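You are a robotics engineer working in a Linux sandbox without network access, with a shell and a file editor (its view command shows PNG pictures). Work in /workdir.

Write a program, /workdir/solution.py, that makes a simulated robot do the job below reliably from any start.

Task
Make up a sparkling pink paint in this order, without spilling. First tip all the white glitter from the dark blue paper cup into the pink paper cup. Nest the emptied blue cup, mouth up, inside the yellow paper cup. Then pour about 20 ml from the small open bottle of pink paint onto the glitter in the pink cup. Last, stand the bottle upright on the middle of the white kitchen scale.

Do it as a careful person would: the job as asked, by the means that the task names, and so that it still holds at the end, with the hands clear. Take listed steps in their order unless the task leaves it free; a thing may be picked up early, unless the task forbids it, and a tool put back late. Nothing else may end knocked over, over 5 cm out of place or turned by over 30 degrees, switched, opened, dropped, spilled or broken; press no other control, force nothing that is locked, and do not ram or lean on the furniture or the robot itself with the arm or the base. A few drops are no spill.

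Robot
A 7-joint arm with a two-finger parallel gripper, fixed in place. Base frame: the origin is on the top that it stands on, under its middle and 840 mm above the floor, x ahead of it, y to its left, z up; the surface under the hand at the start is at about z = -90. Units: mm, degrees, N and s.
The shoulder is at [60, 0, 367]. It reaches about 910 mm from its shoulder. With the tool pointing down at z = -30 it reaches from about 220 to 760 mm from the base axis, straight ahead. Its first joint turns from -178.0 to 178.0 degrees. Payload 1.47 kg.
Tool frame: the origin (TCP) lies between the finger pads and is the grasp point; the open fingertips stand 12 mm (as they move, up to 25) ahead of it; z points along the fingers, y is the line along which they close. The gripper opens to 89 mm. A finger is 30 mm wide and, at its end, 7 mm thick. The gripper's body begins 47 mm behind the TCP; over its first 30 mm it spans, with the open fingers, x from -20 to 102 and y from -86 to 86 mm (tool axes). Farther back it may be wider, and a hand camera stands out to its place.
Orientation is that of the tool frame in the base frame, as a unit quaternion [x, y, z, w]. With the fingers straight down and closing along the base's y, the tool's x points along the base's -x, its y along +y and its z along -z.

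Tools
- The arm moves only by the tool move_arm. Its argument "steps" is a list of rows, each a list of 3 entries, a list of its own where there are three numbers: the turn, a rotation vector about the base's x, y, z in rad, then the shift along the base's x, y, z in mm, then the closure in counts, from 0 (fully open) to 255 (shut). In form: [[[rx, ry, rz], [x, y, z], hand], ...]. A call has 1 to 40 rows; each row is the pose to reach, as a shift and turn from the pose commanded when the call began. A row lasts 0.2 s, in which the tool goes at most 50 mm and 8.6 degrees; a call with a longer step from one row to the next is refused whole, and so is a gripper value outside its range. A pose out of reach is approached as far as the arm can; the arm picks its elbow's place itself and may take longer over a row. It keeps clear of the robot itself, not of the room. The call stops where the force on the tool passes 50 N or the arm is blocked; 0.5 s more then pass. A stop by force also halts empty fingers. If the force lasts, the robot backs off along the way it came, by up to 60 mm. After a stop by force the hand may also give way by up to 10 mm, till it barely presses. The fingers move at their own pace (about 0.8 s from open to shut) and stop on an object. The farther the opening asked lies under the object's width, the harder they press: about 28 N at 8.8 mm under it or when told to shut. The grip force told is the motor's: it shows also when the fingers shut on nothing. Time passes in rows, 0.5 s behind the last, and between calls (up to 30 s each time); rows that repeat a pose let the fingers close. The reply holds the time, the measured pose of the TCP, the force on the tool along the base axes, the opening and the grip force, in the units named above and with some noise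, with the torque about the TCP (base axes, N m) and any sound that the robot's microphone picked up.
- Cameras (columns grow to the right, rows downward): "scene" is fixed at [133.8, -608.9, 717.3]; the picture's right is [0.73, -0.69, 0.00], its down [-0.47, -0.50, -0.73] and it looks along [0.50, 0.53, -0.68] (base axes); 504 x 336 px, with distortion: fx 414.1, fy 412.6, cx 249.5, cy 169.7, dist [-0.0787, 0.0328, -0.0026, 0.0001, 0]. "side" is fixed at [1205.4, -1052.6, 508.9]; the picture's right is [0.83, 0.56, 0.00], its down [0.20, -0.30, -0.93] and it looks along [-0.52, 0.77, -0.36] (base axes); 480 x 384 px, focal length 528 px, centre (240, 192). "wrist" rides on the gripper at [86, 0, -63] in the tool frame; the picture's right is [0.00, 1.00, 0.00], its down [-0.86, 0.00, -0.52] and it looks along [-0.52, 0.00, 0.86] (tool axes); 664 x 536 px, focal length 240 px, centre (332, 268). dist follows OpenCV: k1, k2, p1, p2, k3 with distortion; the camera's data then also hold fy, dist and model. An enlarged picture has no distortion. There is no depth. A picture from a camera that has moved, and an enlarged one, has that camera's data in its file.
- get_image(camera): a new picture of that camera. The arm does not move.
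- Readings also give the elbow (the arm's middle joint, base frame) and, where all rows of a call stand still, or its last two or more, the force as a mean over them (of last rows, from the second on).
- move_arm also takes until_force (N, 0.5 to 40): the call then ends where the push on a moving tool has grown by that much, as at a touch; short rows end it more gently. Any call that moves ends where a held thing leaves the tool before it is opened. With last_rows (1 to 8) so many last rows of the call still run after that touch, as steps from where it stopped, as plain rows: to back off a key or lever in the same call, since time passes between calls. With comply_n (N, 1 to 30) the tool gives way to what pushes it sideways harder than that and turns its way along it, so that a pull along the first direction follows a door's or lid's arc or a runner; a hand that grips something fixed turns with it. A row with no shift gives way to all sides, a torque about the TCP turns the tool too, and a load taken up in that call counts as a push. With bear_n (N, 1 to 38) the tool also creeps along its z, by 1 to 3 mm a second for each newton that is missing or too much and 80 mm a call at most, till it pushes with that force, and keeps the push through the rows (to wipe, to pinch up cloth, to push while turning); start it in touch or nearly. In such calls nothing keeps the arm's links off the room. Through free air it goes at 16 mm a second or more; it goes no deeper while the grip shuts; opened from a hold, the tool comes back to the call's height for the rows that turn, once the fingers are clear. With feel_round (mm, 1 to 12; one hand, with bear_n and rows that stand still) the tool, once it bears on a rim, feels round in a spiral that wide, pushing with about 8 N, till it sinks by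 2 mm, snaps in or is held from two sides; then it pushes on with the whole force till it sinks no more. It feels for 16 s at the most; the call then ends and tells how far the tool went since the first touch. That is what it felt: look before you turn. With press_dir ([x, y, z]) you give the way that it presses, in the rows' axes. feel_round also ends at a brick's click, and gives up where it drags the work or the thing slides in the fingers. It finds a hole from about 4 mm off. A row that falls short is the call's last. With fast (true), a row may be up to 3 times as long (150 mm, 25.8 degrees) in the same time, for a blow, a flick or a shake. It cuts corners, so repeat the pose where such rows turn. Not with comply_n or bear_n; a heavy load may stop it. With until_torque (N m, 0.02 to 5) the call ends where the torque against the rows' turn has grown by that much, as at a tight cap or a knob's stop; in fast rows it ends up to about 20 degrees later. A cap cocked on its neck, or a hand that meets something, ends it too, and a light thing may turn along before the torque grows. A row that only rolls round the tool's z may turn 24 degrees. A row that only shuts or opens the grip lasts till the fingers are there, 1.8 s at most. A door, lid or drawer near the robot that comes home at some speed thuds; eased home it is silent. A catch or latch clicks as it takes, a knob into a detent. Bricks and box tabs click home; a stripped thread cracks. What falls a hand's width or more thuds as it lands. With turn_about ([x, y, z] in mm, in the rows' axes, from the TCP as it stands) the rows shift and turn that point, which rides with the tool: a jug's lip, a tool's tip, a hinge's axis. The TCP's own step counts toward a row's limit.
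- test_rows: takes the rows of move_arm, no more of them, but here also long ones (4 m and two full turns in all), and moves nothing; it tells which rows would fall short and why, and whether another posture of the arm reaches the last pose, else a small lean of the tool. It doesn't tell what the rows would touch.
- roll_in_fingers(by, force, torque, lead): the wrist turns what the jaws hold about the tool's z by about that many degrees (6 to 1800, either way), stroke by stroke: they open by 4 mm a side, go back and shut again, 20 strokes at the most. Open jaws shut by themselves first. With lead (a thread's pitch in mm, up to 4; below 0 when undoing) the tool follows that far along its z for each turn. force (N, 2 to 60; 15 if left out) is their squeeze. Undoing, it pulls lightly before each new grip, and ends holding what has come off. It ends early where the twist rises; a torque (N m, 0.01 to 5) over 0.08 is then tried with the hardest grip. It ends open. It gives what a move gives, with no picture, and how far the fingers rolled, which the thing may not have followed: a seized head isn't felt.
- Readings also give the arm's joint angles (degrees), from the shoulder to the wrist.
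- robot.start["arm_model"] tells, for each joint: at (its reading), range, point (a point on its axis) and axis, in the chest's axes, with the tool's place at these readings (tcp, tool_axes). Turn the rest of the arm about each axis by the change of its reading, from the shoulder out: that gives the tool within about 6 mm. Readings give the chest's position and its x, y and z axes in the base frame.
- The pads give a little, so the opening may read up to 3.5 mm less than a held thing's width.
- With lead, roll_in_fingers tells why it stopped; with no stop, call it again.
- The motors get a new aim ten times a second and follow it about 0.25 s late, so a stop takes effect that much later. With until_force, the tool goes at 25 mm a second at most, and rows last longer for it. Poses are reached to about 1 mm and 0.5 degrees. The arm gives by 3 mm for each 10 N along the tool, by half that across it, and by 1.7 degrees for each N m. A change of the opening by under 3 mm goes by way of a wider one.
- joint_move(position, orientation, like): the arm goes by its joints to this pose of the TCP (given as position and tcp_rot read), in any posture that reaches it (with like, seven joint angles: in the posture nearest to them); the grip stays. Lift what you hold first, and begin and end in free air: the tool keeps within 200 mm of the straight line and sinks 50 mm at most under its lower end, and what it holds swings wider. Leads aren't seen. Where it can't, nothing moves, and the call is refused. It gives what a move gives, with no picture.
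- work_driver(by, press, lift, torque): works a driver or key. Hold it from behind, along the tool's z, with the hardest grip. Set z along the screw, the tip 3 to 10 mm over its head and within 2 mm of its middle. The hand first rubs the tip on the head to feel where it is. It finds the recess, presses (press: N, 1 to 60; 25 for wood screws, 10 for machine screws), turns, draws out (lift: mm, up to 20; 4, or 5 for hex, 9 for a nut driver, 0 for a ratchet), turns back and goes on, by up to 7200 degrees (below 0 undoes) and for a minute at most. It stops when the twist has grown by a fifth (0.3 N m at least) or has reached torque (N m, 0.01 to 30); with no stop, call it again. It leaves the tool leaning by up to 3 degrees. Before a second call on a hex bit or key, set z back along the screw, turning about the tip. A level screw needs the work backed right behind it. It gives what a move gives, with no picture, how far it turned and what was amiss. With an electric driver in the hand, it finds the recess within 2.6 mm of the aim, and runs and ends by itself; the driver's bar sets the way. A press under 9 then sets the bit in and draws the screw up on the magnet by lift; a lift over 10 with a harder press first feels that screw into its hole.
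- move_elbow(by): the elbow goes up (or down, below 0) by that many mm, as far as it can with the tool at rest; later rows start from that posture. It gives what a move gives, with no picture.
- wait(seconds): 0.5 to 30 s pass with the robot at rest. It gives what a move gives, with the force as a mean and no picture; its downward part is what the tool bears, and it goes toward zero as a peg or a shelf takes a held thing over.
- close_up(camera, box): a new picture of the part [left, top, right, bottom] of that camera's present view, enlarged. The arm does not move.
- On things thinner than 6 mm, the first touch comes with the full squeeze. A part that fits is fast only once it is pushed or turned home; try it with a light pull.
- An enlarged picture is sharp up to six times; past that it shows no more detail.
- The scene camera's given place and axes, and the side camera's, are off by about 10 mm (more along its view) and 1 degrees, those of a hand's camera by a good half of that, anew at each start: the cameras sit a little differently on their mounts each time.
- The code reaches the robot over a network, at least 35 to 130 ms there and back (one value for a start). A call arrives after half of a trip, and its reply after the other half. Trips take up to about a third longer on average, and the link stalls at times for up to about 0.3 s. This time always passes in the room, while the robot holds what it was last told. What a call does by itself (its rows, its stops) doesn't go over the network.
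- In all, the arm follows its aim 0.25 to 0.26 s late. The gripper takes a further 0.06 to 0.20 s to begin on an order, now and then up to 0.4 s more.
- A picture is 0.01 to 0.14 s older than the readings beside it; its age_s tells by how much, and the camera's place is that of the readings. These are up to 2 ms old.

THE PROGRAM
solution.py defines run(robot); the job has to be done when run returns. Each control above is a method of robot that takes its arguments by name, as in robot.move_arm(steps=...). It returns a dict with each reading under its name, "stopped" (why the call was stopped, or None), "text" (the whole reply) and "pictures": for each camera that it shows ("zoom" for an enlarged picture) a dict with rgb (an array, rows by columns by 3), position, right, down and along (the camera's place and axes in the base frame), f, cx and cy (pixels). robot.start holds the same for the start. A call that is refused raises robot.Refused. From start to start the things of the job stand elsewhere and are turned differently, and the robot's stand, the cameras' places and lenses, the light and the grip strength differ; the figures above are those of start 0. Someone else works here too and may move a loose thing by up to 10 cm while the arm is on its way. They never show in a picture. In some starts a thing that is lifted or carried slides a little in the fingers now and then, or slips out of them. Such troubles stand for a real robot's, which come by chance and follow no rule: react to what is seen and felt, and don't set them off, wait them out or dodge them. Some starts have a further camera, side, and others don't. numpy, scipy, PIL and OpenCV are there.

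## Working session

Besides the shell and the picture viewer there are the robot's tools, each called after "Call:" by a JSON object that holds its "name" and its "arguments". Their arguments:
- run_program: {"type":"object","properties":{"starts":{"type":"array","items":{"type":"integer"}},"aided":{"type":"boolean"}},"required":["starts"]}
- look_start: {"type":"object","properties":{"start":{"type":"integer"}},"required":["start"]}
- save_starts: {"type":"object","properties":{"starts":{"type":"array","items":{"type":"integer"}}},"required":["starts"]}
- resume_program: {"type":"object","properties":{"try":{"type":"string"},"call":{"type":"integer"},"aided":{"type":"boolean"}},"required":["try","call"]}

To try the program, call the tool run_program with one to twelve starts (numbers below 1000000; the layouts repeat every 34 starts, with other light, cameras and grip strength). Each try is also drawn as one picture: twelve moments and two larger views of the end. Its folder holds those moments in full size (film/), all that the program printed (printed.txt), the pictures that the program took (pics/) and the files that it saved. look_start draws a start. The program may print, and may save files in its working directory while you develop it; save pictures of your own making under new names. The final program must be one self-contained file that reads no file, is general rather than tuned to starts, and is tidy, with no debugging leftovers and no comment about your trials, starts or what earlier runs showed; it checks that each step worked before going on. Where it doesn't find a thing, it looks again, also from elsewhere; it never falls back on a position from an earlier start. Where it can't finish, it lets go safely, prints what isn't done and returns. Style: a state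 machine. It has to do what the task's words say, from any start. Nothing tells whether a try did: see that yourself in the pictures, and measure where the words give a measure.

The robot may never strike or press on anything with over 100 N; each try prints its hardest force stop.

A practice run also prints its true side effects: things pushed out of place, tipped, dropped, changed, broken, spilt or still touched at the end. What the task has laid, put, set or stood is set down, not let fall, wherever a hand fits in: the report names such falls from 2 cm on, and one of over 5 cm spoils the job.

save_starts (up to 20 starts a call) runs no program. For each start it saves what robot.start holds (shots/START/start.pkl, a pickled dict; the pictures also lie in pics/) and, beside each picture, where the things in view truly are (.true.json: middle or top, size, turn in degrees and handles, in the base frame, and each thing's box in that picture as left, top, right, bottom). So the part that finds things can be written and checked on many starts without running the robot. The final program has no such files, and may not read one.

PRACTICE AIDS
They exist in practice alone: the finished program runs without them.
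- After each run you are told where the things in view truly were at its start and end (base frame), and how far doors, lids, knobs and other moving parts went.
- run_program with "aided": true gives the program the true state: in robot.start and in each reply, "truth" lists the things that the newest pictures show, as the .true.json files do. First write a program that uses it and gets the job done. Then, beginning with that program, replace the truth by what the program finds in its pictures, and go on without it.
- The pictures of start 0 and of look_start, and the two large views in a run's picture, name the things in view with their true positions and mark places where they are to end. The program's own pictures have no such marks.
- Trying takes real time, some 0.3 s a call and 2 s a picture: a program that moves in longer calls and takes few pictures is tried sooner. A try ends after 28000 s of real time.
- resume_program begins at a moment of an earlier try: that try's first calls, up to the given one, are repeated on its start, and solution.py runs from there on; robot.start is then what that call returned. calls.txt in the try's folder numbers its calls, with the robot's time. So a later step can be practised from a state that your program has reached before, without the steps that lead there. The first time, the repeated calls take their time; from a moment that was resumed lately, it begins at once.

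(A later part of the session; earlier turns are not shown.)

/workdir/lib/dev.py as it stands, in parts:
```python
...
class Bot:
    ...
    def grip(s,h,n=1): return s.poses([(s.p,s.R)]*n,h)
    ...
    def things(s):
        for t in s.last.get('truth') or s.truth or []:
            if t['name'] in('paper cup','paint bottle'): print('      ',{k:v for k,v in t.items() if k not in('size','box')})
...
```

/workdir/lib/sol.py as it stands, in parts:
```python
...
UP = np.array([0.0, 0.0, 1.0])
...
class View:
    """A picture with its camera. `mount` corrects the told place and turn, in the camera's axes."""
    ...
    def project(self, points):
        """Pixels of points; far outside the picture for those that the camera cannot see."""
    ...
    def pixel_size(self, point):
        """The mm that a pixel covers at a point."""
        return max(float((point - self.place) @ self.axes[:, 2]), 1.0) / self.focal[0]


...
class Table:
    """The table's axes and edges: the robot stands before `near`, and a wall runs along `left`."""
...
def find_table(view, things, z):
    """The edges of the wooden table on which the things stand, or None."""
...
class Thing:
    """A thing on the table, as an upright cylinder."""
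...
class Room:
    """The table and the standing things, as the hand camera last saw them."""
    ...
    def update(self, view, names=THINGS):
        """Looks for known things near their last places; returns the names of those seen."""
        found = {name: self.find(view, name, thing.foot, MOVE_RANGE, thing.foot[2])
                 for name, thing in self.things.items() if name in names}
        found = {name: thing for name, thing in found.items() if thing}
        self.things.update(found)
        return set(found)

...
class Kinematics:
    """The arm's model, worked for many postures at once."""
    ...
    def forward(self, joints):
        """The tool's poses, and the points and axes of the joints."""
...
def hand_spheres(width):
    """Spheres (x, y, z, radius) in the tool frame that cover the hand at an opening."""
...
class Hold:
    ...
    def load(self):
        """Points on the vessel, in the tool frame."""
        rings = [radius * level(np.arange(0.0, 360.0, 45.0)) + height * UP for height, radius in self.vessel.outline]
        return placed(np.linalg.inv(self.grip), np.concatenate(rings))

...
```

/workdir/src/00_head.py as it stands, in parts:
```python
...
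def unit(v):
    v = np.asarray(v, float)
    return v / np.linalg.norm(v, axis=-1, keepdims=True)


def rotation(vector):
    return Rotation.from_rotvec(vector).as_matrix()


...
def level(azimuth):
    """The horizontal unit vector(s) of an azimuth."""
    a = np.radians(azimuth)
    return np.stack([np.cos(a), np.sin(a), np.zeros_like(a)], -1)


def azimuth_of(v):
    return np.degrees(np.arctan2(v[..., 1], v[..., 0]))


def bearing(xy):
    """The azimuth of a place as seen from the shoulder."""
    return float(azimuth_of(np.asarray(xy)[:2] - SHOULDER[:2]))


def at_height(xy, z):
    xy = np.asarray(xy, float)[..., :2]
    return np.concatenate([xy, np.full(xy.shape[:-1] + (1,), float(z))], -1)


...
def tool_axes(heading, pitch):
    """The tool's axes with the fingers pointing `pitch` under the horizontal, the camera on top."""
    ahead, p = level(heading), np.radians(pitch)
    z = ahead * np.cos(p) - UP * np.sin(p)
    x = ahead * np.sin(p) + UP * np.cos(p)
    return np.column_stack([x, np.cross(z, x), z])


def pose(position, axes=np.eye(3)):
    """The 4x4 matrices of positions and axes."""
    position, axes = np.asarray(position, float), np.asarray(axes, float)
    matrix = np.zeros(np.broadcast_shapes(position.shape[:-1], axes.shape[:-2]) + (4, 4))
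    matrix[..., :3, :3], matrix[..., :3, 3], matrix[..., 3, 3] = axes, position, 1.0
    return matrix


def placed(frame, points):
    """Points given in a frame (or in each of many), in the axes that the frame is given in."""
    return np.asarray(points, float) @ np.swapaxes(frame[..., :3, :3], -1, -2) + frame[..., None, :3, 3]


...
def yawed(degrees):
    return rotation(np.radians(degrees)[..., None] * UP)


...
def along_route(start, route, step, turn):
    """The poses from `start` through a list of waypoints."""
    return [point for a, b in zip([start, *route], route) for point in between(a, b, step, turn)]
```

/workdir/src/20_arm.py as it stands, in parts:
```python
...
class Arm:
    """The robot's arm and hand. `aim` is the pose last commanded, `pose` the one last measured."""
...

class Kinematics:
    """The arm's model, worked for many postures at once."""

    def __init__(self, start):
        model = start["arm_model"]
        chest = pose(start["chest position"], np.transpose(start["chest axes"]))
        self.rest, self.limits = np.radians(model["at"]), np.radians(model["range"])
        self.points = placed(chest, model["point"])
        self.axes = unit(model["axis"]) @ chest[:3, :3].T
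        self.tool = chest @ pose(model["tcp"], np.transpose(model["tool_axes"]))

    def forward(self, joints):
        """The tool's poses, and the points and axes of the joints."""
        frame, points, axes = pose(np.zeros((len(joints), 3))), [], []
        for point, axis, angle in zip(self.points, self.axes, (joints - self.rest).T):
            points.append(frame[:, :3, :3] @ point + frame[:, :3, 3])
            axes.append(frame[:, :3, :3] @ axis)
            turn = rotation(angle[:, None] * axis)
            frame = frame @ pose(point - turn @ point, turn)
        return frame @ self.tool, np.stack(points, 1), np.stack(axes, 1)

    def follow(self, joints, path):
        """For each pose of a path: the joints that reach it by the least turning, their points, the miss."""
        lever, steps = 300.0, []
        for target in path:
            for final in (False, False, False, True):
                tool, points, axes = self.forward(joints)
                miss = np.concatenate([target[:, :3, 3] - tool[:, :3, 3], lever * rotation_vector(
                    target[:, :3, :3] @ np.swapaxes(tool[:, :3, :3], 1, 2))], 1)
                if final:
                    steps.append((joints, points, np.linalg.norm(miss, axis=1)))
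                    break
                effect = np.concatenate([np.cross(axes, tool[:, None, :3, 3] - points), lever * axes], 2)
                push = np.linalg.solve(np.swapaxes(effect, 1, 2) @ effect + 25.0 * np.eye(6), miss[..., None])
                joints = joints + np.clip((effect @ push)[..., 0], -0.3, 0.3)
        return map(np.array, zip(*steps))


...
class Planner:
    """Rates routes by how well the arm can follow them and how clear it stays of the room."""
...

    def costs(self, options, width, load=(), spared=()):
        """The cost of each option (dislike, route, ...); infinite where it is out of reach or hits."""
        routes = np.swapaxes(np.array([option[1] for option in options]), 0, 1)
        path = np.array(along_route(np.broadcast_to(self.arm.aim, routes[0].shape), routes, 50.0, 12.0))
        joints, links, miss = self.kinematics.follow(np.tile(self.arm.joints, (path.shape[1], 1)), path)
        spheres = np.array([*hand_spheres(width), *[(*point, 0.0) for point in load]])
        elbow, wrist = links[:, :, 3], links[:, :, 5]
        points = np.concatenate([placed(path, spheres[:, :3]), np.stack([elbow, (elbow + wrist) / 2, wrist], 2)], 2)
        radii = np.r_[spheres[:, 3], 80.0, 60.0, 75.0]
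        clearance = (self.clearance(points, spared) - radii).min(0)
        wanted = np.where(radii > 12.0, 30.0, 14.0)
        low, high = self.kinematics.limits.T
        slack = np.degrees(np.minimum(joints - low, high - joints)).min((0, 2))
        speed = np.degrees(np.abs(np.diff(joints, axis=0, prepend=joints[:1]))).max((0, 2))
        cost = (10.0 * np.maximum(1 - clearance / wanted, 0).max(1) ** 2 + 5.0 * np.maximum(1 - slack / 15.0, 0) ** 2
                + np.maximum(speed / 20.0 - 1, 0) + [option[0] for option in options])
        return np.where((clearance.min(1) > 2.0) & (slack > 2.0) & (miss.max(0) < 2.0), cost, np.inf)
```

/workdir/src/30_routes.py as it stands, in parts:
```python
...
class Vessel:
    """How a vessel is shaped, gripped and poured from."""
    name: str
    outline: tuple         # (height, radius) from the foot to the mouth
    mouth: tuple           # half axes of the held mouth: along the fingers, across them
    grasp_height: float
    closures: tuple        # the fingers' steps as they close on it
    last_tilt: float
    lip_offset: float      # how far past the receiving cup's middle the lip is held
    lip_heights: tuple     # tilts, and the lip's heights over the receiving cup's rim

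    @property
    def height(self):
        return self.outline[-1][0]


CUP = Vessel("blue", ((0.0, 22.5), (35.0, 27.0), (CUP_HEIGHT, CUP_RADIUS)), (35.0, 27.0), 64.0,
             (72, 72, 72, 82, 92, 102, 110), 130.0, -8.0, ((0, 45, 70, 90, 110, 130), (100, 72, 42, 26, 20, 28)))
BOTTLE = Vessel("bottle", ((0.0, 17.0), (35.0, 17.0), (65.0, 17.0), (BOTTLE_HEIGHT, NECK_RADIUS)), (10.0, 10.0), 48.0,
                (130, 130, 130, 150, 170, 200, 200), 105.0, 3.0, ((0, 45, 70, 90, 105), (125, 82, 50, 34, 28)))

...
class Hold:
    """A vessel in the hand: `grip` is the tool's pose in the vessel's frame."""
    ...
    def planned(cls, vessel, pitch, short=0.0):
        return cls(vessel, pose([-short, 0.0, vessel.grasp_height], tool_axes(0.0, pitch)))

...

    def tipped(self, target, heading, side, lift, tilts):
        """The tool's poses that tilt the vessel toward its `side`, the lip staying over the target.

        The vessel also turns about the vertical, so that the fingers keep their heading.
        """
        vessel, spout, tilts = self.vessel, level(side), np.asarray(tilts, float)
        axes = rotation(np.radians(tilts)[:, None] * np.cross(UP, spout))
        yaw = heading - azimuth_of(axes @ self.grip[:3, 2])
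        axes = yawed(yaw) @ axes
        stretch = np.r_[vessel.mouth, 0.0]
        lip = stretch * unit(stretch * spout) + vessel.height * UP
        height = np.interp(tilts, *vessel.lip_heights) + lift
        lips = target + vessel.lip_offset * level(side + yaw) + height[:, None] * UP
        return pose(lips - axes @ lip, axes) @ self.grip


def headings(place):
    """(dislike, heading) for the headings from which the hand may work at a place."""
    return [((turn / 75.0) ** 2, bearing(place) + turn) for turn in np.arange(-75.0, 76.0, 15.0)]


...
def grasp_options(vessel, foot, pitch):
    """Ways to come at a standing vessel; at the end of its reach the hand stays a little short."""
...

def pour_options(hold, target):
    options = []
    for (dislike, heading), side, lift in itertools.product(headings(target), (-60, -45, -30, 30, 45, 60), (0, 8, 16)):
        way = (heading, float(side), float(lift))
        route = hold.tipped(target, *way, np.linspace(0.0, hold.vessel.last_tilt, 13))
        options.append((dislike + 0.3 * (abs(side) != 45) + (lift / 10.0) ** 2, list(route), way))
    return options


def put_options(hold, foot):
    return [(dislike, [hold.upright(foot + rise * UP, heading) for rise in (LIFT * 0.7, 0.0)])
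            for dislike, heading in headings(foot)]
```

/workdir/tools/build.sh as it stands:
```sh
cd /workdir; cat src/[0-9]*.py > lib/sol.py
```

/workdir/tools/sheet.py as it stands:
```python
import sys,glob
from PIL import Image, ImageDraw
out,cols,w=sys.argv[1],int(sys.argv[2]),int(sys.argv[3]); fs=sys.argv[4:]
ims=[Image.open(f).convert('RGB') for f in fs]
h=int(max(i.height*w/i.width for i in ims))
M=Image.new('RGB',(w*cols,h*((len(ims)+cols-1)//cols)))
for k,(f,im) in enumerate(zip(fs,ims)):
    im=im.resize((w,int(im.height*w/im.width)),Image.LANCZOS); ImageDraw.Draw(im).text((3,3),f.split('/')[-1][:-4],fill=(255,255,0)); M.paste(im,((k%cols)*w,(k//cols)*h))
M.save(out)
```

```bash
cd /workdir; cat > tools/t_over.py <<'EOF'
import sys; sys.path.insert(0,'/workdir/lib')
import pickle, numpy as np, cv2, sol as S
st=pickle.load(open('runs/010_start0/start.pkl','rb')); K=S.Kinematics(st)
for tag in 'abc':
  for cam in('side','scene'):
    p,last=pickle.load(open(f'runs/010_start0/{tag}_{cam}.pkl','rb')); v=S.View(p); im=cv2.resize(p['rgb'],None,fx=1.5,fy=1.5)
    tool,P,A=[x[0] for x in K.forward(np.radians([last['joint angles']]))]
    sp=S.hand_spheres(89); pts=list(zip(S.placed(tool,sp[:,:3]),sp[:,3],[(0,255,0)]*99))
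    side=A[5]
    pts+=[(P[5]-15*side,46,(255,0,0)),(P[5]+60*side,46,(255,255,0)),(P[5]+60*side-90*A[4],46,(255,255,0)),(P[3],65,(0,255,255))]
    for c,r,col in pts: cv2.circle(im,tuple((v.project(c)*1.5).astype(int)),int(1.5*r/v.pixel_size(c)),col,1)
    cv2.imwrite(f'view/o_{tag}_{cam}.png',im[...,::-1])
EOF
python tools/t_over.py; python tools/sheet.py view/s.png 3 640 view/o_?_side.png view/o_?_scene.png
```

```text
(no output)
```

View /workdir/view/s.png

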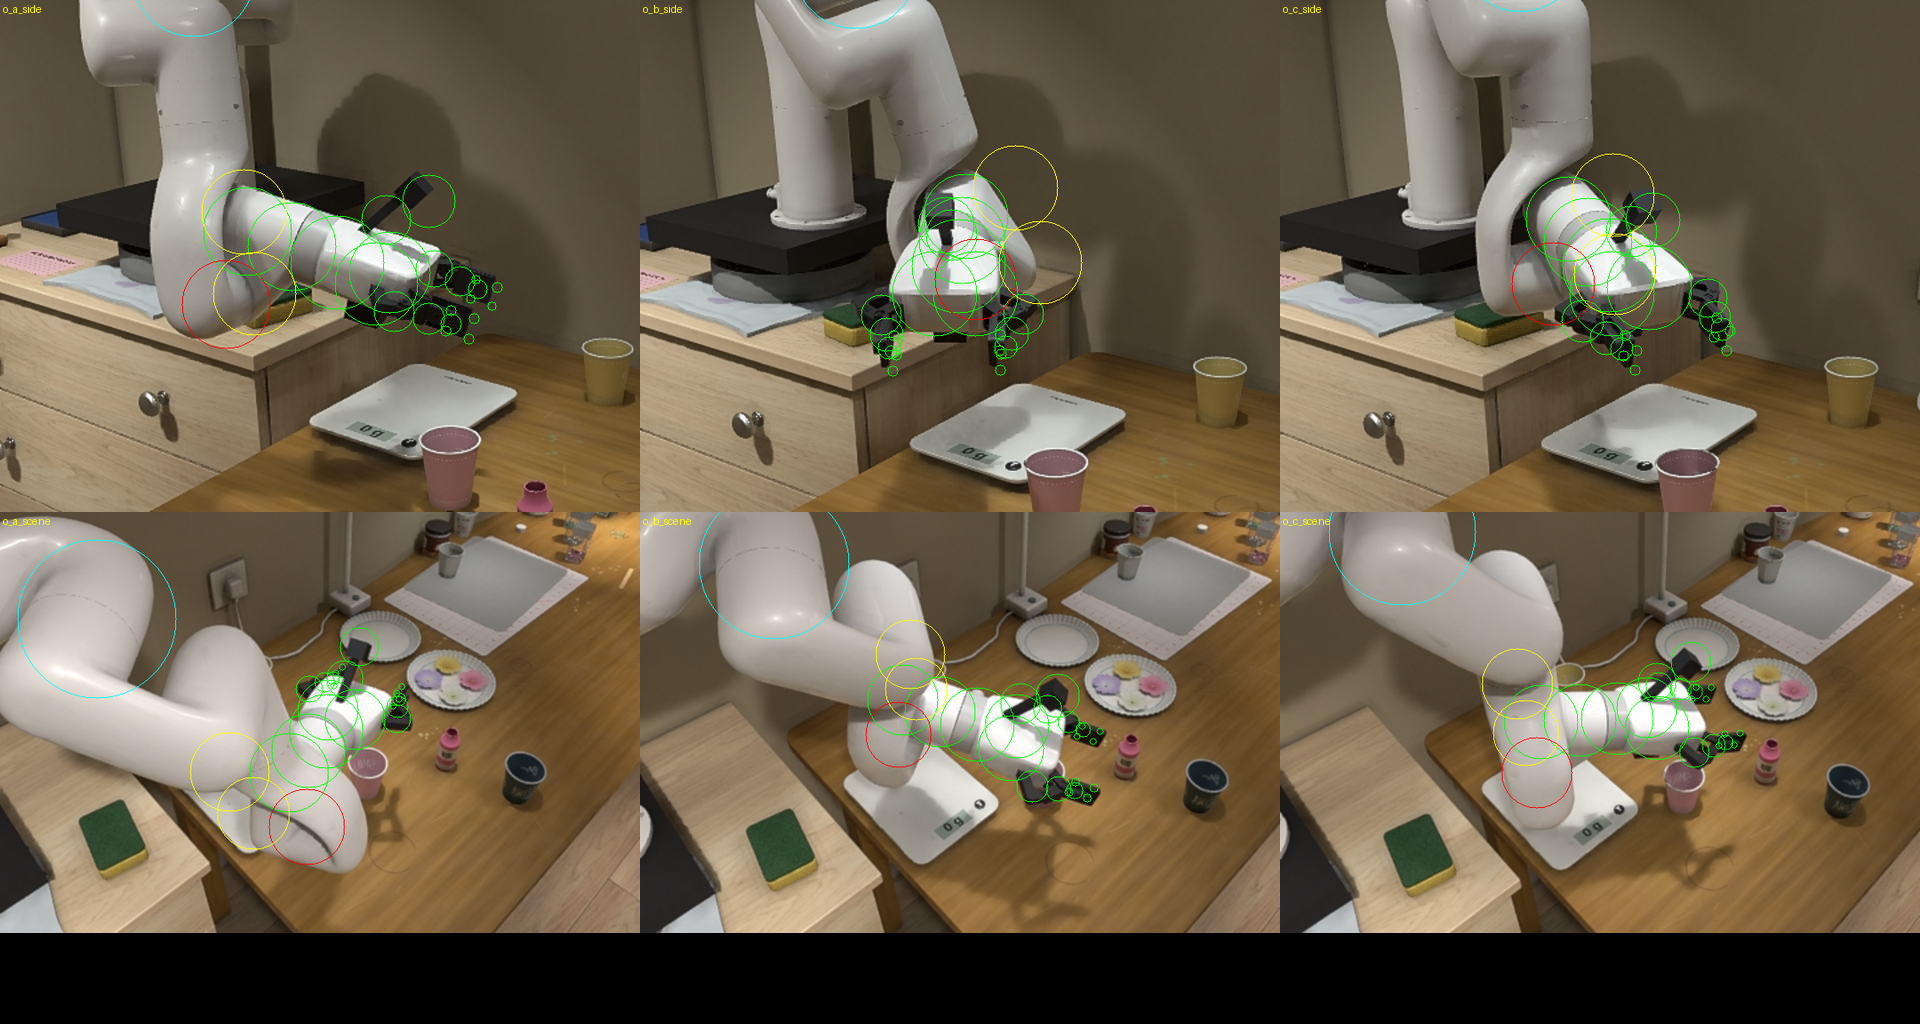

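```bash
cd /workdir; python - <<'EOF'
a=open('src/20_arm.py').read()
i=a.index('class Kinematics:'); j=a.index('    def follow(')
a=a[:i]+'''class Kinematics:
    """The arm's model, worked for many postures at once."""

    def __init__(self, start):
        model = start["arm_model"]
        chest = pose(start["chest position"], np.transpose(start["chest axes"]))
        self.rest, self.limits = np.radians(model["at"]), np.radians(model["range"])
        self.tool = chest @ pose(model["tcp"], np.transpose(model["tool_axes"]))
        self.lines = np.zeros((7, 4, 2))       # a point on each joint's axis, and its direction
        self.lines[:, :3, 0], self.lines[:, 3, 0] = placed(chest, model["point"]), 1.0
        self.lines[:, :3, 1] = unit(model["axis"]) @ chest[:3, :3].T
        self.twists = np.zeros((7, 4, 4))
        for twist, (point, axis) in zip(self.twists, np.swapaxes(self.lines[:, :3], 1, 2)):
            twist[:3, :3], twist[:3, 3] = np.cross(np.eye(3), axis), np.cross(point, axis)

    def forward(self, joints):
        """The tool's poses, and the points and axes of the joints."""
        angles = (joints - self.rest).T[..., None, None]
        twists = self.twists[:, None]
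        turns = np.eye(4) + np.sin(angles) * twists + (1 - np.cos(angles)) * (twists @ twists)
        frames = np.stack(list(itertools.accumulate(turns, np.matmul)), 1)
        lines = frames[:, :, :3] @ self.lines
        return frames[:, -1] @ self.tool, lines[..., 0], lines[..., 1]

'''+a[j:]
a=a.replace('''the joints that reach it by the least turning, their points, the miss."""''','''the joints that reach it by the least turning, their lines, the miss."""''')
a=a.replace("steps.append((joints, points, np.linalg.norm(miss, axis=1)))","steps.append((joints, points, axes, np.linalg.norm(miss, axis=1)))")
i=a.index('    def costs(')
a=a[:i]+'''    def simulate(self, routes, width, load, spared):
        """For each route: the spheres' least clearances and radii, and the joints and misses on the way."""
        routes = np.swapaxes(np.array(routes), 0, 1)
        path = np.array(along_route(np.broadcast_to(self.arm.aim, routes[0].shape), routes, 50.0, 13.0))
        joints, links, axes, miss = self.kinematics.follow(np.tile(self.arm.joints, (path.shape[1], 1)), path)
        spheres = np.array([*hand_spheres(width), *[(*point, 0.0) for point in load]])
        elbow, wrist, forearm, across = links[:, :, 3], links[:, :, 5], axes[:, :, 4], axes[:, :, 5]
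        arm = [wrist + 25 * across, wrist - 55 * across, wrist - 55 * across - 90 * forearm, wrist - 200 * forearm, elbow]
        points = np.concatenate([placed(path, spheres[:, :3]), np.stack(arm, 2)], 2)
        radii = np.r_[spheres[:, 3], 46.0, 46.0, 50.0, 55.0, 100.0]
        return (self.clearance(points, spared) - radii).min(0), radii, np.degrees(joints), miss

    def costs(self, options, width, load=(), spared=()):
        """The cost of each option (dislike, route, ...); infinite where it is out of reach or hits."""
        clearance, radii, joints, miss = self.simulate([option[1] for option in options], width, load, spared)
        tightness = np.maximum(1 - clearance / np.where(radii > 12.0, 30.0, 14.0), 0).max(1)
        low, high = np.degrees(self.kinematics.limits.T)
        slack = np.minimum(joints - low, high - joints).min((0, 2))
        speed = np.abs(np.diff(joints, axis=0, prepend=joints[:1])).max((0, 2))
        cost = 10.0 * tightness ** 2 + 5.0 * np.maximum(1 - slack / 15.0, 0) ** 2 + np.maximum(speed / 20.0 - 1, 0)
        possible = (clearance.min(1) > 2.0) & (slack > 2.0) & (miss.max(0) < 2.0)
        return np.where(possible, cost + [option[0] for option in options], np.inf)


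'''
open('src/20_arm.py','w').write(a)
r=open('src/30_routes.py').read()
i=r.index('    def tipped('); j=r.index('        stretch = ')
r=r[:i]+'''    def tipped(self, target, heading, side, swing, lift, tilts):
        """The tool's poses that tilt the vessel toward its `side`, the lip staying over the target.

        The fingers end at `heading` and begin `swing` off it; for that the vessel also turns about
        the vertical, but only while it is tilted too little to pour.
        """
        vessel, spout, tilts = self.vessel, level(side), np.asarray(tilts, float)
        hinge = np.radians(np.cross(UP, spout))
        last_yaw = heading - azimuth_of(rotation(vessel.last_tilt * hinge) @ self.grip[:3, 2]) % (360.0 * np.sign(side))
        yaw = np.interp(tilts, [0.0, vessel.dry_tilt], [heading + swing, last_yaw])
        axes = yawed(yaw) @ rotation(tilts[:, None] * hinge)
'''+r[j:]
r=r.replace('''    last_tilt: float
''','''    dry_tilt: float        # nothing runs out up to this tilt
    last_tilt: float
''').replace("110), 130.0,","110), 75.0, 130.0,").replace("200), 105.0,","200), 55.0, 100.0,")
i=r.index('def pour_options'); j=r.index('def put_options')
r=r[:i]+'''def pour_options(hold, target):
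    options = []
    for (dislike, heading), side, swing, lift in itertools.product(
            headings(target), (-50.0, -35.0, -20.0, 20.0, 35.0, 50.0), (0.0, -40.0), (0.0, 14.0)):
        way = (heading, side, swing * np.sign(side), lift)
        route = hold.tipped(target, *way, np.linspace(0.0, hold.vessel.last_tilt, 14))
        options.append((dislike + (lift / 10.0) ** 2, list(route), way))
    return options


'''+r[j:]
open('src/30_routes.py','w').write(r)
EOF
cat > tools/t_plan.py <<'EOF'
import sys,json,glob,time; sys.path.insert(0,'/workdir/lib')
import pickle, numpy as np, sol as S
from types import SimpleNamespace as NS
np.set_printoptions(precision=1,suppress=True,linewidth=220)
def truth(s):
    out={}; cups=[]
    for f in sorted(glob.glob(f'shots/{s}/pics/*.true.json')):
        T=json.load(open(f))['things']; c=[t for t in T if t['name']=='paper cup']
        if len(c)==3: out.update(zip(S.CUPS,[t['centre'][:2] for t in c]))
        for t in T:
            if t['name']=='paint bottle': out['bottle']=t['centre'][:2]
            if t['name']=='kitchen scale pan': out['scale']=t['top'][:2]; out['yaw']=t['yaw']
    return out
def setup(s):
    st=pickle.load(open(f'shots/{s}/start.pkl','rb')); T=truth(s)
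    robot=NS(start=st); arm=S.Arm(robot); room=S.Room(robot)
    for n in S.THINGS: room.things[n]=S.Thing(S.at_height(T[n],-90),*{'bottle':(17,88),'scale':(128,18)}.get(n,(32.3,71)))
    feet=np.array([t.foot for t in room.things.values()])
    room.table=S.find_table(S.View(st['pictures']['wrist']),feet,-90)
    sc=room.things['scale'].foot; near=sc@S.level(T['yaw'])-103
    if room.table is None or abs(room.table.heading-T['yaw'])>3: room.table=S.Table(T['yaw'],near,205,-510)
    room.table.near=near
    P=S.Planner(arm,room); az=S.bearing(feet.mean(0))
    arm.aim=S.pose(S.SHOULDER*[1,1,0]+560*S.level(az)+120*S.UP,S.tool_axes(az,45))
    j=list(P.kinematics.follow(np.radians([[az,0,0,100,0,20,0]]),np.array([[arm.aim]]*8)))[0]; arm.joints=j[-1,0]
    return arm,room,P
names=['tipU','tipL','padU','padL','brk','link','knuck','body']; names=names+[n+'-' for n in names]+['cam','cambr','fl1','fl2','fl3']
if __name__=='__main__':
  for s in map(int,sys.argv[1:]):
    arm,room,P=setup(s); print(s,np.array(S.astuple(room.table)),{n:int(np.linalg.norm(t.foot[:2]-[60,0])) for n,t in room.things.items()})
    for V,goal,spare in ((S.CUP,room.things['yellow'].foot+35*S.UP,'yellow'),(S.BOTTLE,room.things['scale'].top+3*S.UP,'scale')):
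        t0=time.time(); line=f'   {V.name:6s}'
        for pitch in (24,30,36,42,50) if V is S.CUP else (36,42,50):
            h=S.Hold.planned(V,pitch); line+=f' | {pitch}:'
            for lab,opts,w,load,sp in (('g',S.grasp_options(V,room.things[V.name].foot,pitch),89,(),[V.name]),('p',S.pour_options(h,room.things['pink'].top),h.width,h.load,[V.name]),('n',S.put_options(h,goal),h.width,(),[V.name,spare])):
                c=P.costs(opts,w,load,sp); r=opts[c.argmin()]; line+=f' {c.min():.1f}'
                if lab=='p' and np.isfinite(c.min()):
                    cl,ra,jo,mi=P.simulate([r[1]],w,load,sp); nm=(names+['load']*len(load)+['w+','w-','fa','fa2','elb'])[(cl[0]/np.where(ra>12,30,14)).argmin()]
                    line+=f'({r[2][0]-S.bearing(room.things["pink"].foot):.0f},{r[2][1]:.0f},{r[2][2]:.0f},{r[2][3]:.0f},{nm})'
        print(line,'%.0fs'%(time.time()-t0)); room.things.pop(V.name)
EOF
sh tools/build.sh; export OMP_NUM_THREADS=1; (python tools/t_plan.py 0 1 2 3 4 5 6 7 8 9 10 11 > /tmp/a.txt 2>&1 &  python tools/t_plan.py 12 13 14 15 16 17 18 19 20 21 22 23 > /tmp/b.txt 2>&1; wait); cat /tmp/a.txt /tmp/b.txt
```

```text
0 [  -0.5  355.   226.  -494. ] {'blue': 827, 'pink': 587, 'yellow': 571, 'bottle': 740, 'scale': 403}
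   blue   | 24: inf inf 0.2 | 30: inf inf 0.0 | 36: inf 2.6(-75,-20,40,0,cam) 0.0 | 42: 12.5 1.6(45,20,0,0,cam) 0.0 | 50: 9.0 3.0(60,20,-40,14,cam) 0.0 3s
   bottle | 36: 3.4 1.3(-45,-20,-0,0,tipU) 7.7 | 42: 0.6 0.5(-30,-20,-0,0,cam) 1.6 | 50: 0.0 1.5(-30,-35,40,0,cam) 0.6 2s
1 [ -44.8  305.   306.  -414. ] {'blue': 517, 'pink': 653, 'yellow': 632, 'bottle': 417, 'scale': 366}
   blue   | 24: 0.4 inf 0.0 | 30: 0.4 inf 0.0 | 36: 0.4 inf 0.0 | 42: 0.4 0.9(-45,-20,40,0,cam) 0.0 | 50: 0.0 2.5(-30,-20,40,14,cam) 0.0 3s
   bottle | 36: 1.3 inf 5.7 | 42: 1.5 inf 1.0 | 50: 2.3 1.9(15,20,0,0,cam) 0.6 2s
2 [   0.2  355.   282.  -450. ] {'blue': 681, 'pink': 736, 'yellow': 564, 'bottle': 593, 'scale': 416}
   blue   | 24: 0.0 inf 0.4 | 30: 0.0 inf 0.2 | 36: 0.0 inf 0.0 | 42: 0.0 inf 0.0 | 50: 0.0 inf 0.0 3s
   bottle | 36: 0.2 inf 1.2 | 42: 0.2 inf 1.3 | 50: 0.0 inf 0.6 2s
3 [  44.8  398.3  274.  -462. ] {'blue': 638, 'pink': 647, 'yellow': 564, 'bottle': 689, 'scale': 459}
   blue   | 24: inf inf 0.4 | 30: 4.0 inf 0.4 | 36: 0.5 2.6(60,20,-40,14,knuck-) 0.3 | 42: 0.0 2.2(45,20,-40,0,cam) 0.0 | 50: 0.0 3.3(45,20,-40,14,cam) 0.0 3s
   bottle | 36: 3.7 inf 1.4 | 42: 1.9 0.9(-60,-20,40,0,cam) 1.6 | 50: 0.4 1.9(-15,-20,-0,0,cam) 0.4 2s
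4 [   0.  305.  205. -510.] {'blue': 578, 'pink': 525, 'yellow': 560, 'bottle': 522, 'scale': 396}
   blue   | 24: 0.2 inf 0.0 | 30: 0.2 inf 0.0 | 36: 0.0 inf 0.0 | 42: 0.0 1.2(-30,-20,-0,0,w+) 0.0 | 50: 0.0 2.9(-30,-20,40,14,cam) 0.0 3s
   bottle | 36: 0.4 inf 0.6 | 42: 0.4 0.6(-30,-20,-0,0,cam) 0.6 | 50: 0.1 1.6(-30,-35,-0,0,cam) 0.6 2s
5 [  -0.5  364.   218.  -506. ] {'blue': 570, 'pink': 576, 'yellow': 693, 'bottle': 771, 'scale': 423}
   blue   | 24: 1.1 inf 0.0 | 30: 0.4 11.5(-60,-20,-0,14,elb) 0.0 | 36: 0.4 1.2(-75,-20,40,0,cam) 0.0 | 42: 0.4 2.9(-75,-20,40,0,cam) 0.0 | 50: 0.0 6.2(-30,-50,40,14,cam) 0.0 3s
   bottle | 36: inf 1.1(-45,-20,-0,0,elb) 1.0 | 42: inf 0.5(-15,-20,-0,0,cam) 1.1 | 50: 3.8 1.5(-30,-35,40,0,cam) 0.4 2s
6 [   0.6  305.   302.  -418. ] {'blue': 683, 'pink': 566, 'yellow': 570, 'bottle': 628, 'scale': 349}
   blue   | 24: 0.0 inf 0.0 | 30: 0.0 inf 0.0 | 36: 0.0 2.5(-60,-20,40,0,cam) 0.0 | 42: 0.0 2.5(75,20,-40,0,elb) 0.0 | 50: 0.0 3.0(60,20,-40,14,cam) 0.0 3s
   bottle | 36: 0.0 1.6(-60,-20,-0,0,tipU) 1.0 | 42: 0.0 0.5(-30,-20,-0,0,cam) 1.0 | 50: 0.0 1.6(-30,-35,40,0,cam) 1.0 2s
7 [  -0.1  305.   234.  -506. ] {'blue': 760, 'pink': 682, 'yellow': 613, 'bottle': 534, 'scale': 408}
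   blue   | 24: 0.0 inf 0.0 | 30: 0.0 inf 0.0 | 36: 0.0 inf 0.0 | 42: 0.0 inf 0.0 | 50: 0.0 inf 0.0 3s
   bottle | 36: 2.8 inf 0.6 | 42: 1.8 inf 0.6 | 50: 5.9 inf 0.6 2s
8 [  -0.3  305.   210.  -502. ] {'blue': 696, 'pink': 547, 'yellow': 379, 'bottle': 552, 'scale': 390}
   blue   | 24: 0.0 inf 1.0 | 30: 0.0 inf 1.0 | 36: 0.0 1.3(-75,-20,40,0,cam) 0.6 | 42: 0.0 1.5(-75,-20,40,0,cam) 0.6 | 50: 0.0 3.6(-75,-20,40,14,elb) 0.6 3s
   bottle | 36: 0.4 1.7(-60,-20,-0,0,elb) 0.6 | 42: 0.4 0.5(-30,-20,-0,0,cam) 0.7 | 50: 1.8 1.6(-30,-35,-0,0,cam) 0.6 2s
9 [   0.2  355.   198.  -510. ] {'blue': 824, 'pink': 572, 'yellow': 458, 'bottle': 554, 'scale': 401}
   blue   | 24: inf inf inf | 30: inf inf inf | 36: 6.6 6.6(-30,-20,-0,0,elb) inf | 42: 3.2 8.2(-30,-20,-0,0,elb) inf | 50: 6.5 6.2(-30,-50,40,14,cam) inf 3s
   bottle | 36: 0.4 inf 9.1 | 42: 0.4 0.5(-15,-20,-0,0,cam) 1.5 | 50: 0.1 1.5(-30,-35,40,0,cam) 0.6 2s
10 [  -0.7  355.   238.  -518. ] {'blue': 731, 'pink': 620, 'yellow': 535, 'bottle': 721, 'scale': 404}
   blue   | 24: 1.7 inf 0.4 | 30: 0.3 1.6(-75,-20,40,0,cam) 0.2 | 36: 0.0 1.3(-75,-20,40,0,cam) 0.1 | 42: 0.0 2.1(75,20,-40,0,cam) 0.0 | 50: 0.0 3.0(60,20,-40,14,cam) 0.0 3s
   bottle | 36: 0.0 0.9(-30,-20,-0,0,tipU) 3.7 | 42: 0.0 0.3(-15,-20,-0,0,cam) 2.2 | 50: 0.0 1.5(-30,-35,40,0,cam) 0.6 2s
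11 [  45.   355.2  205.  -510. ] {'blue': 821, 'pink': 751, 'yellow': 599, 'bottle': 712, 'scale': 439}
   blue   | 24: inf inf 0.0 | 30: inf inf 0.0 | 36: 3.2 inf 0.0 | 42: 3.0 inf 0.0 | 50: 3.1 inf 0.0 3s
   bottle | 36: 0.0 inf 1.1 | 42: 0.0 inf 0.7 | 50: 0.0 inf 0.4 2s
12 [  44.   355.2  294.  -482. ] {'blue': 762, 'pink': 607, 'yellow': 547, 'bottle': 558, 'scale': 425}
   blue   | 24: 2.4 inf 0.4 | 30: 0.0 1.6(-75,-20,40,0,cam) 0.4 | 36: 0.0 0.9(-60,-20,40,0,cam) 0.2 | 42: 0.0 1.2(-60,-20,40,0,cam) 0.0 | 50: 0.0 3.9(-60,-20,40,14,fl3) 0.0 3s
   bottle | 36: 0.4 0.9(-30,-20,-0,0,tipU) 1.1 | 42: 0.4 0.4(-15,-20,-0,0,cam) 1.1 | 50: 0.1 1.5(-30,-35,40,0,cam) 0.4 2s
13 [  90.  355.  205. -510.] {'blue': 799, 'pink': 649, 'yellow': 771, 'bottle': 791, 'scale': 483}
   blue   | 24: 4.1 inf 0.0 | 30: 0.7 inf 0.0 | 36: 0.2 7.1(60,20,-40,14,elb) 0.0 | 42: 0.0 3.6(-45,-20,40,14,cam) 0.0 | 50: 0.0 6.7(-75,-20,40,0,cam) 0.0 3s
   bottle | 36: 0.1 inf 1.4 | 42: 0.0 2.6(-60,-20,40,14,cam) 0.7 | 50: 0.0 1.9(15,20,0,0,cam) 0.2 2s
14 [  89.6  305.   218.  -494. ] {'blue': 505, 'pink': 655, 'yellow': 659, 'bottle': 636, 'scale': 418}
   blue   | 24: 2.1 inf 0.0 | 30: 0.6 inf 0.0 | 36: 0.6 inf 0.0 | 42: 0.4 1.2(-60,-20,40,0,cam) 0.0 | 50: 0.0 2.7(45,20,-40,14,cam) 0.0 3s
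   bottle | 36: 0.2 inf 1.0 | 42: 0.0 inf 1.1 | 50: 0.0 1.9(15,20,0,0,cam) 0.6 2s
15 [  89.9  355.   230.  -518. ] {'blue': 736, 'pink': 626, 'yellow': 594, 'bottle': 607, 'scale': 497}
   blue   | 24: 2.2 inf 0.4 | 30: 0.0 4.7(-45,-20,-0,14,cam) 0.4 | 36: 0.0 2.3(-30,-20,-0,14,cam) 0.2 | 42: 0.0 3.7(30,20,0,14,cam) 0.0 | 50: 0.0 7.1(-30,-20,40,14,cam) 0.0 3s
   bottle | 36: 0.4 1.3(-45,-20,-0,0,elb) 0.6 | 42: 0.7 0.3(-15,-20,-0,0,cam) 0.8 | 50: 0.4 1.9(-15,-20,-0,0,cam) 0.0 2s
16 [  -0.2  305.   338.  -406. ] {'blue': 788, 'pink': 588, 'yellow': 565, 'bottle': 427, 'scale': 348}
   blue   | 24: 2.5 inf 0.0 | 30: 0.0 inf 0.0 | 36: 0.0 1.0(-60,-20,40,0,fl3) 0.0 | 42: 0.0 1.0(-45,-20,40,0,cam) 0.0 | 50: 0.0 2.5(-30,-20,40,14,cam) 0.0 3s
   bottle | 36: 0.6 1.0(-45,-20,-0,0,tipU) 1.0 | 42: 0.6 0.4(-15,-20,-0,0,cam) 1.0 | 50: 0.6 1.5(-30,-35,40,0,cam) 1.0 2s
17 [  90.  355.  205. -510.] {'blue': 740, 'pink': 676, 'yellow': 772, 'bottle': 770, 'scale': 458}
   blue   | 24: 2.9 inf 0.1 | 30: 2.0 inf 0.0 | 36: 1.9 inf 0.0 | 42: 0.5 inf 0.0 | 50: 0.0 inf 0.0 3s
   bottle | 36: 0.0 inf 1.2 | 42: 0.0 inf 1.3 | 50: 0.0 inf 0.4 2s
18 [   1.1  305.   226.  -522. ] {'blue': 712, 'pink': 629, 'yellow': 497, 'bottle': 532, 'scale': 351}
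   blue   | 24: 0.0 inf 0.4 | 30: 0.0 inf 0.2 | 36: 0.0 0.9(-30,-20,-0,0,elb) 0.2 | 42: 0.0 0.9(-45,-20,40,0,cam) 0.2 | 50: 0.0 2.5(-30,-20,40,14,fl2) 0.0 3s
   bottle | 36: 0.5 1.1(-60,-20,40,0,tipU) inf | 42: 0.2 0.3(-15,-20,-0,0,cam) 3.8 | 50: 0.0 1.9(-15,-20,-0,0,cam) 1.2 2s
19 [   0.2  376.   214.  -506. ] {'blue': 720, 'pink': 653, 'yellow': 595, 'bottle': 813, 'scale': 435}
   blue   | 24: 0.7 inf 0.2 | 30: 0.0 inf 0.0 | 36: 0.0 inf 0.0 | 42: 0.0 2.5(-45,-20,40,14,elb) 0.0 | 50: 0.0 3.0(60,20,-40,14,cam) 0.0 3s
   bottle | 36: 6.5 inf 1.0 | 42: 3.1 inf 1.1 | 50: 3.1 1.9(15,20,0,0,cam) 0.4 2s
20 [  -0.4  355.   210.  -506. ] {'blue': 747, 'pink': 723, 'yellow': 624, 'bottle': 557, 'scale': 434}
   blue   | 24: 2.1 inf 0.0 | 30: 1.0 inf 0.0 | 36: 0.0 inf 0.0 | 42: 0.0 inf 0.0 | 50: 0.0 inf 0.0 4s
   bottle | 36: 0.4 inf 0.8 | 42: 0.4 inf 0.6 | 50: 0.2 inf 0.4 2s
21 [ -45.   352.4  205.  -510. ] {'blue': 799, 'pink': 586, 'yellow': 659, 'bottle': 651, 'scale': 417}
   blue   | 24: inf inf 0.2 | 30: 8.2 inf 0.2 | 36: 1.8 6.0(-60,-20,40,0,fl3) 0.2 | 42: 0.0 3.8(-45,-20,40,14,cam) 0.2 | 50: 0.0 6.8(-30,-35,40,14,cam) 0.2 3s
   bottle | 36: 0.4 inf 7.2 | 42: 0.0 0.5(-15,-20,-0,0,cam) 1.2 | 50: 0.0 1.5(-30,-35,40,0,cam) 0.6 2s
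22 [   0.3  355.   242.  -470. ] {'blue': 597, 'pink': 699, 'yellow': 728, 'bottle': 538, 'scale': 416}
   blue   | 24: inf inf 0.0 | 30: inf inf 0.0 | 36: inf inf 0.0 | 42: 4.2 inf 0.0 | 50: 2.0 inf 0.0 3s
   bottle | 36: 0.4 inf 1.2 | 42: 0.4 inf 1.3 | 50: 0.2 inf 0.7 1s
23 [  45.  305.  330. -418.] {'blue': 819, 'pink': 619, 'yellow': 519, 'bottle': 388, 'scale': 375}
   blue   | 24: inf inf 0.4 | 30: 6.8 1.5(-75,-20,40,0,cam) 0.4 | 36: 3.1 0.9(60,20,-40,0,cam) 0.0 | 42: 1.1 1.2(60,20,-40,0,cam) 0.0 | 50: 3.0 3.0(60,20,-40,14,cam) 0.0 3s
   bottle | 36: 1.0 1.3(60,20,-40,0,tipU-) 1.0 | 42: 1.0 0.9(60,20,-40,0,cam) 0.8 | 50: 1.0 2.5(60,20,-40,0,cam) 0.6 2s
```

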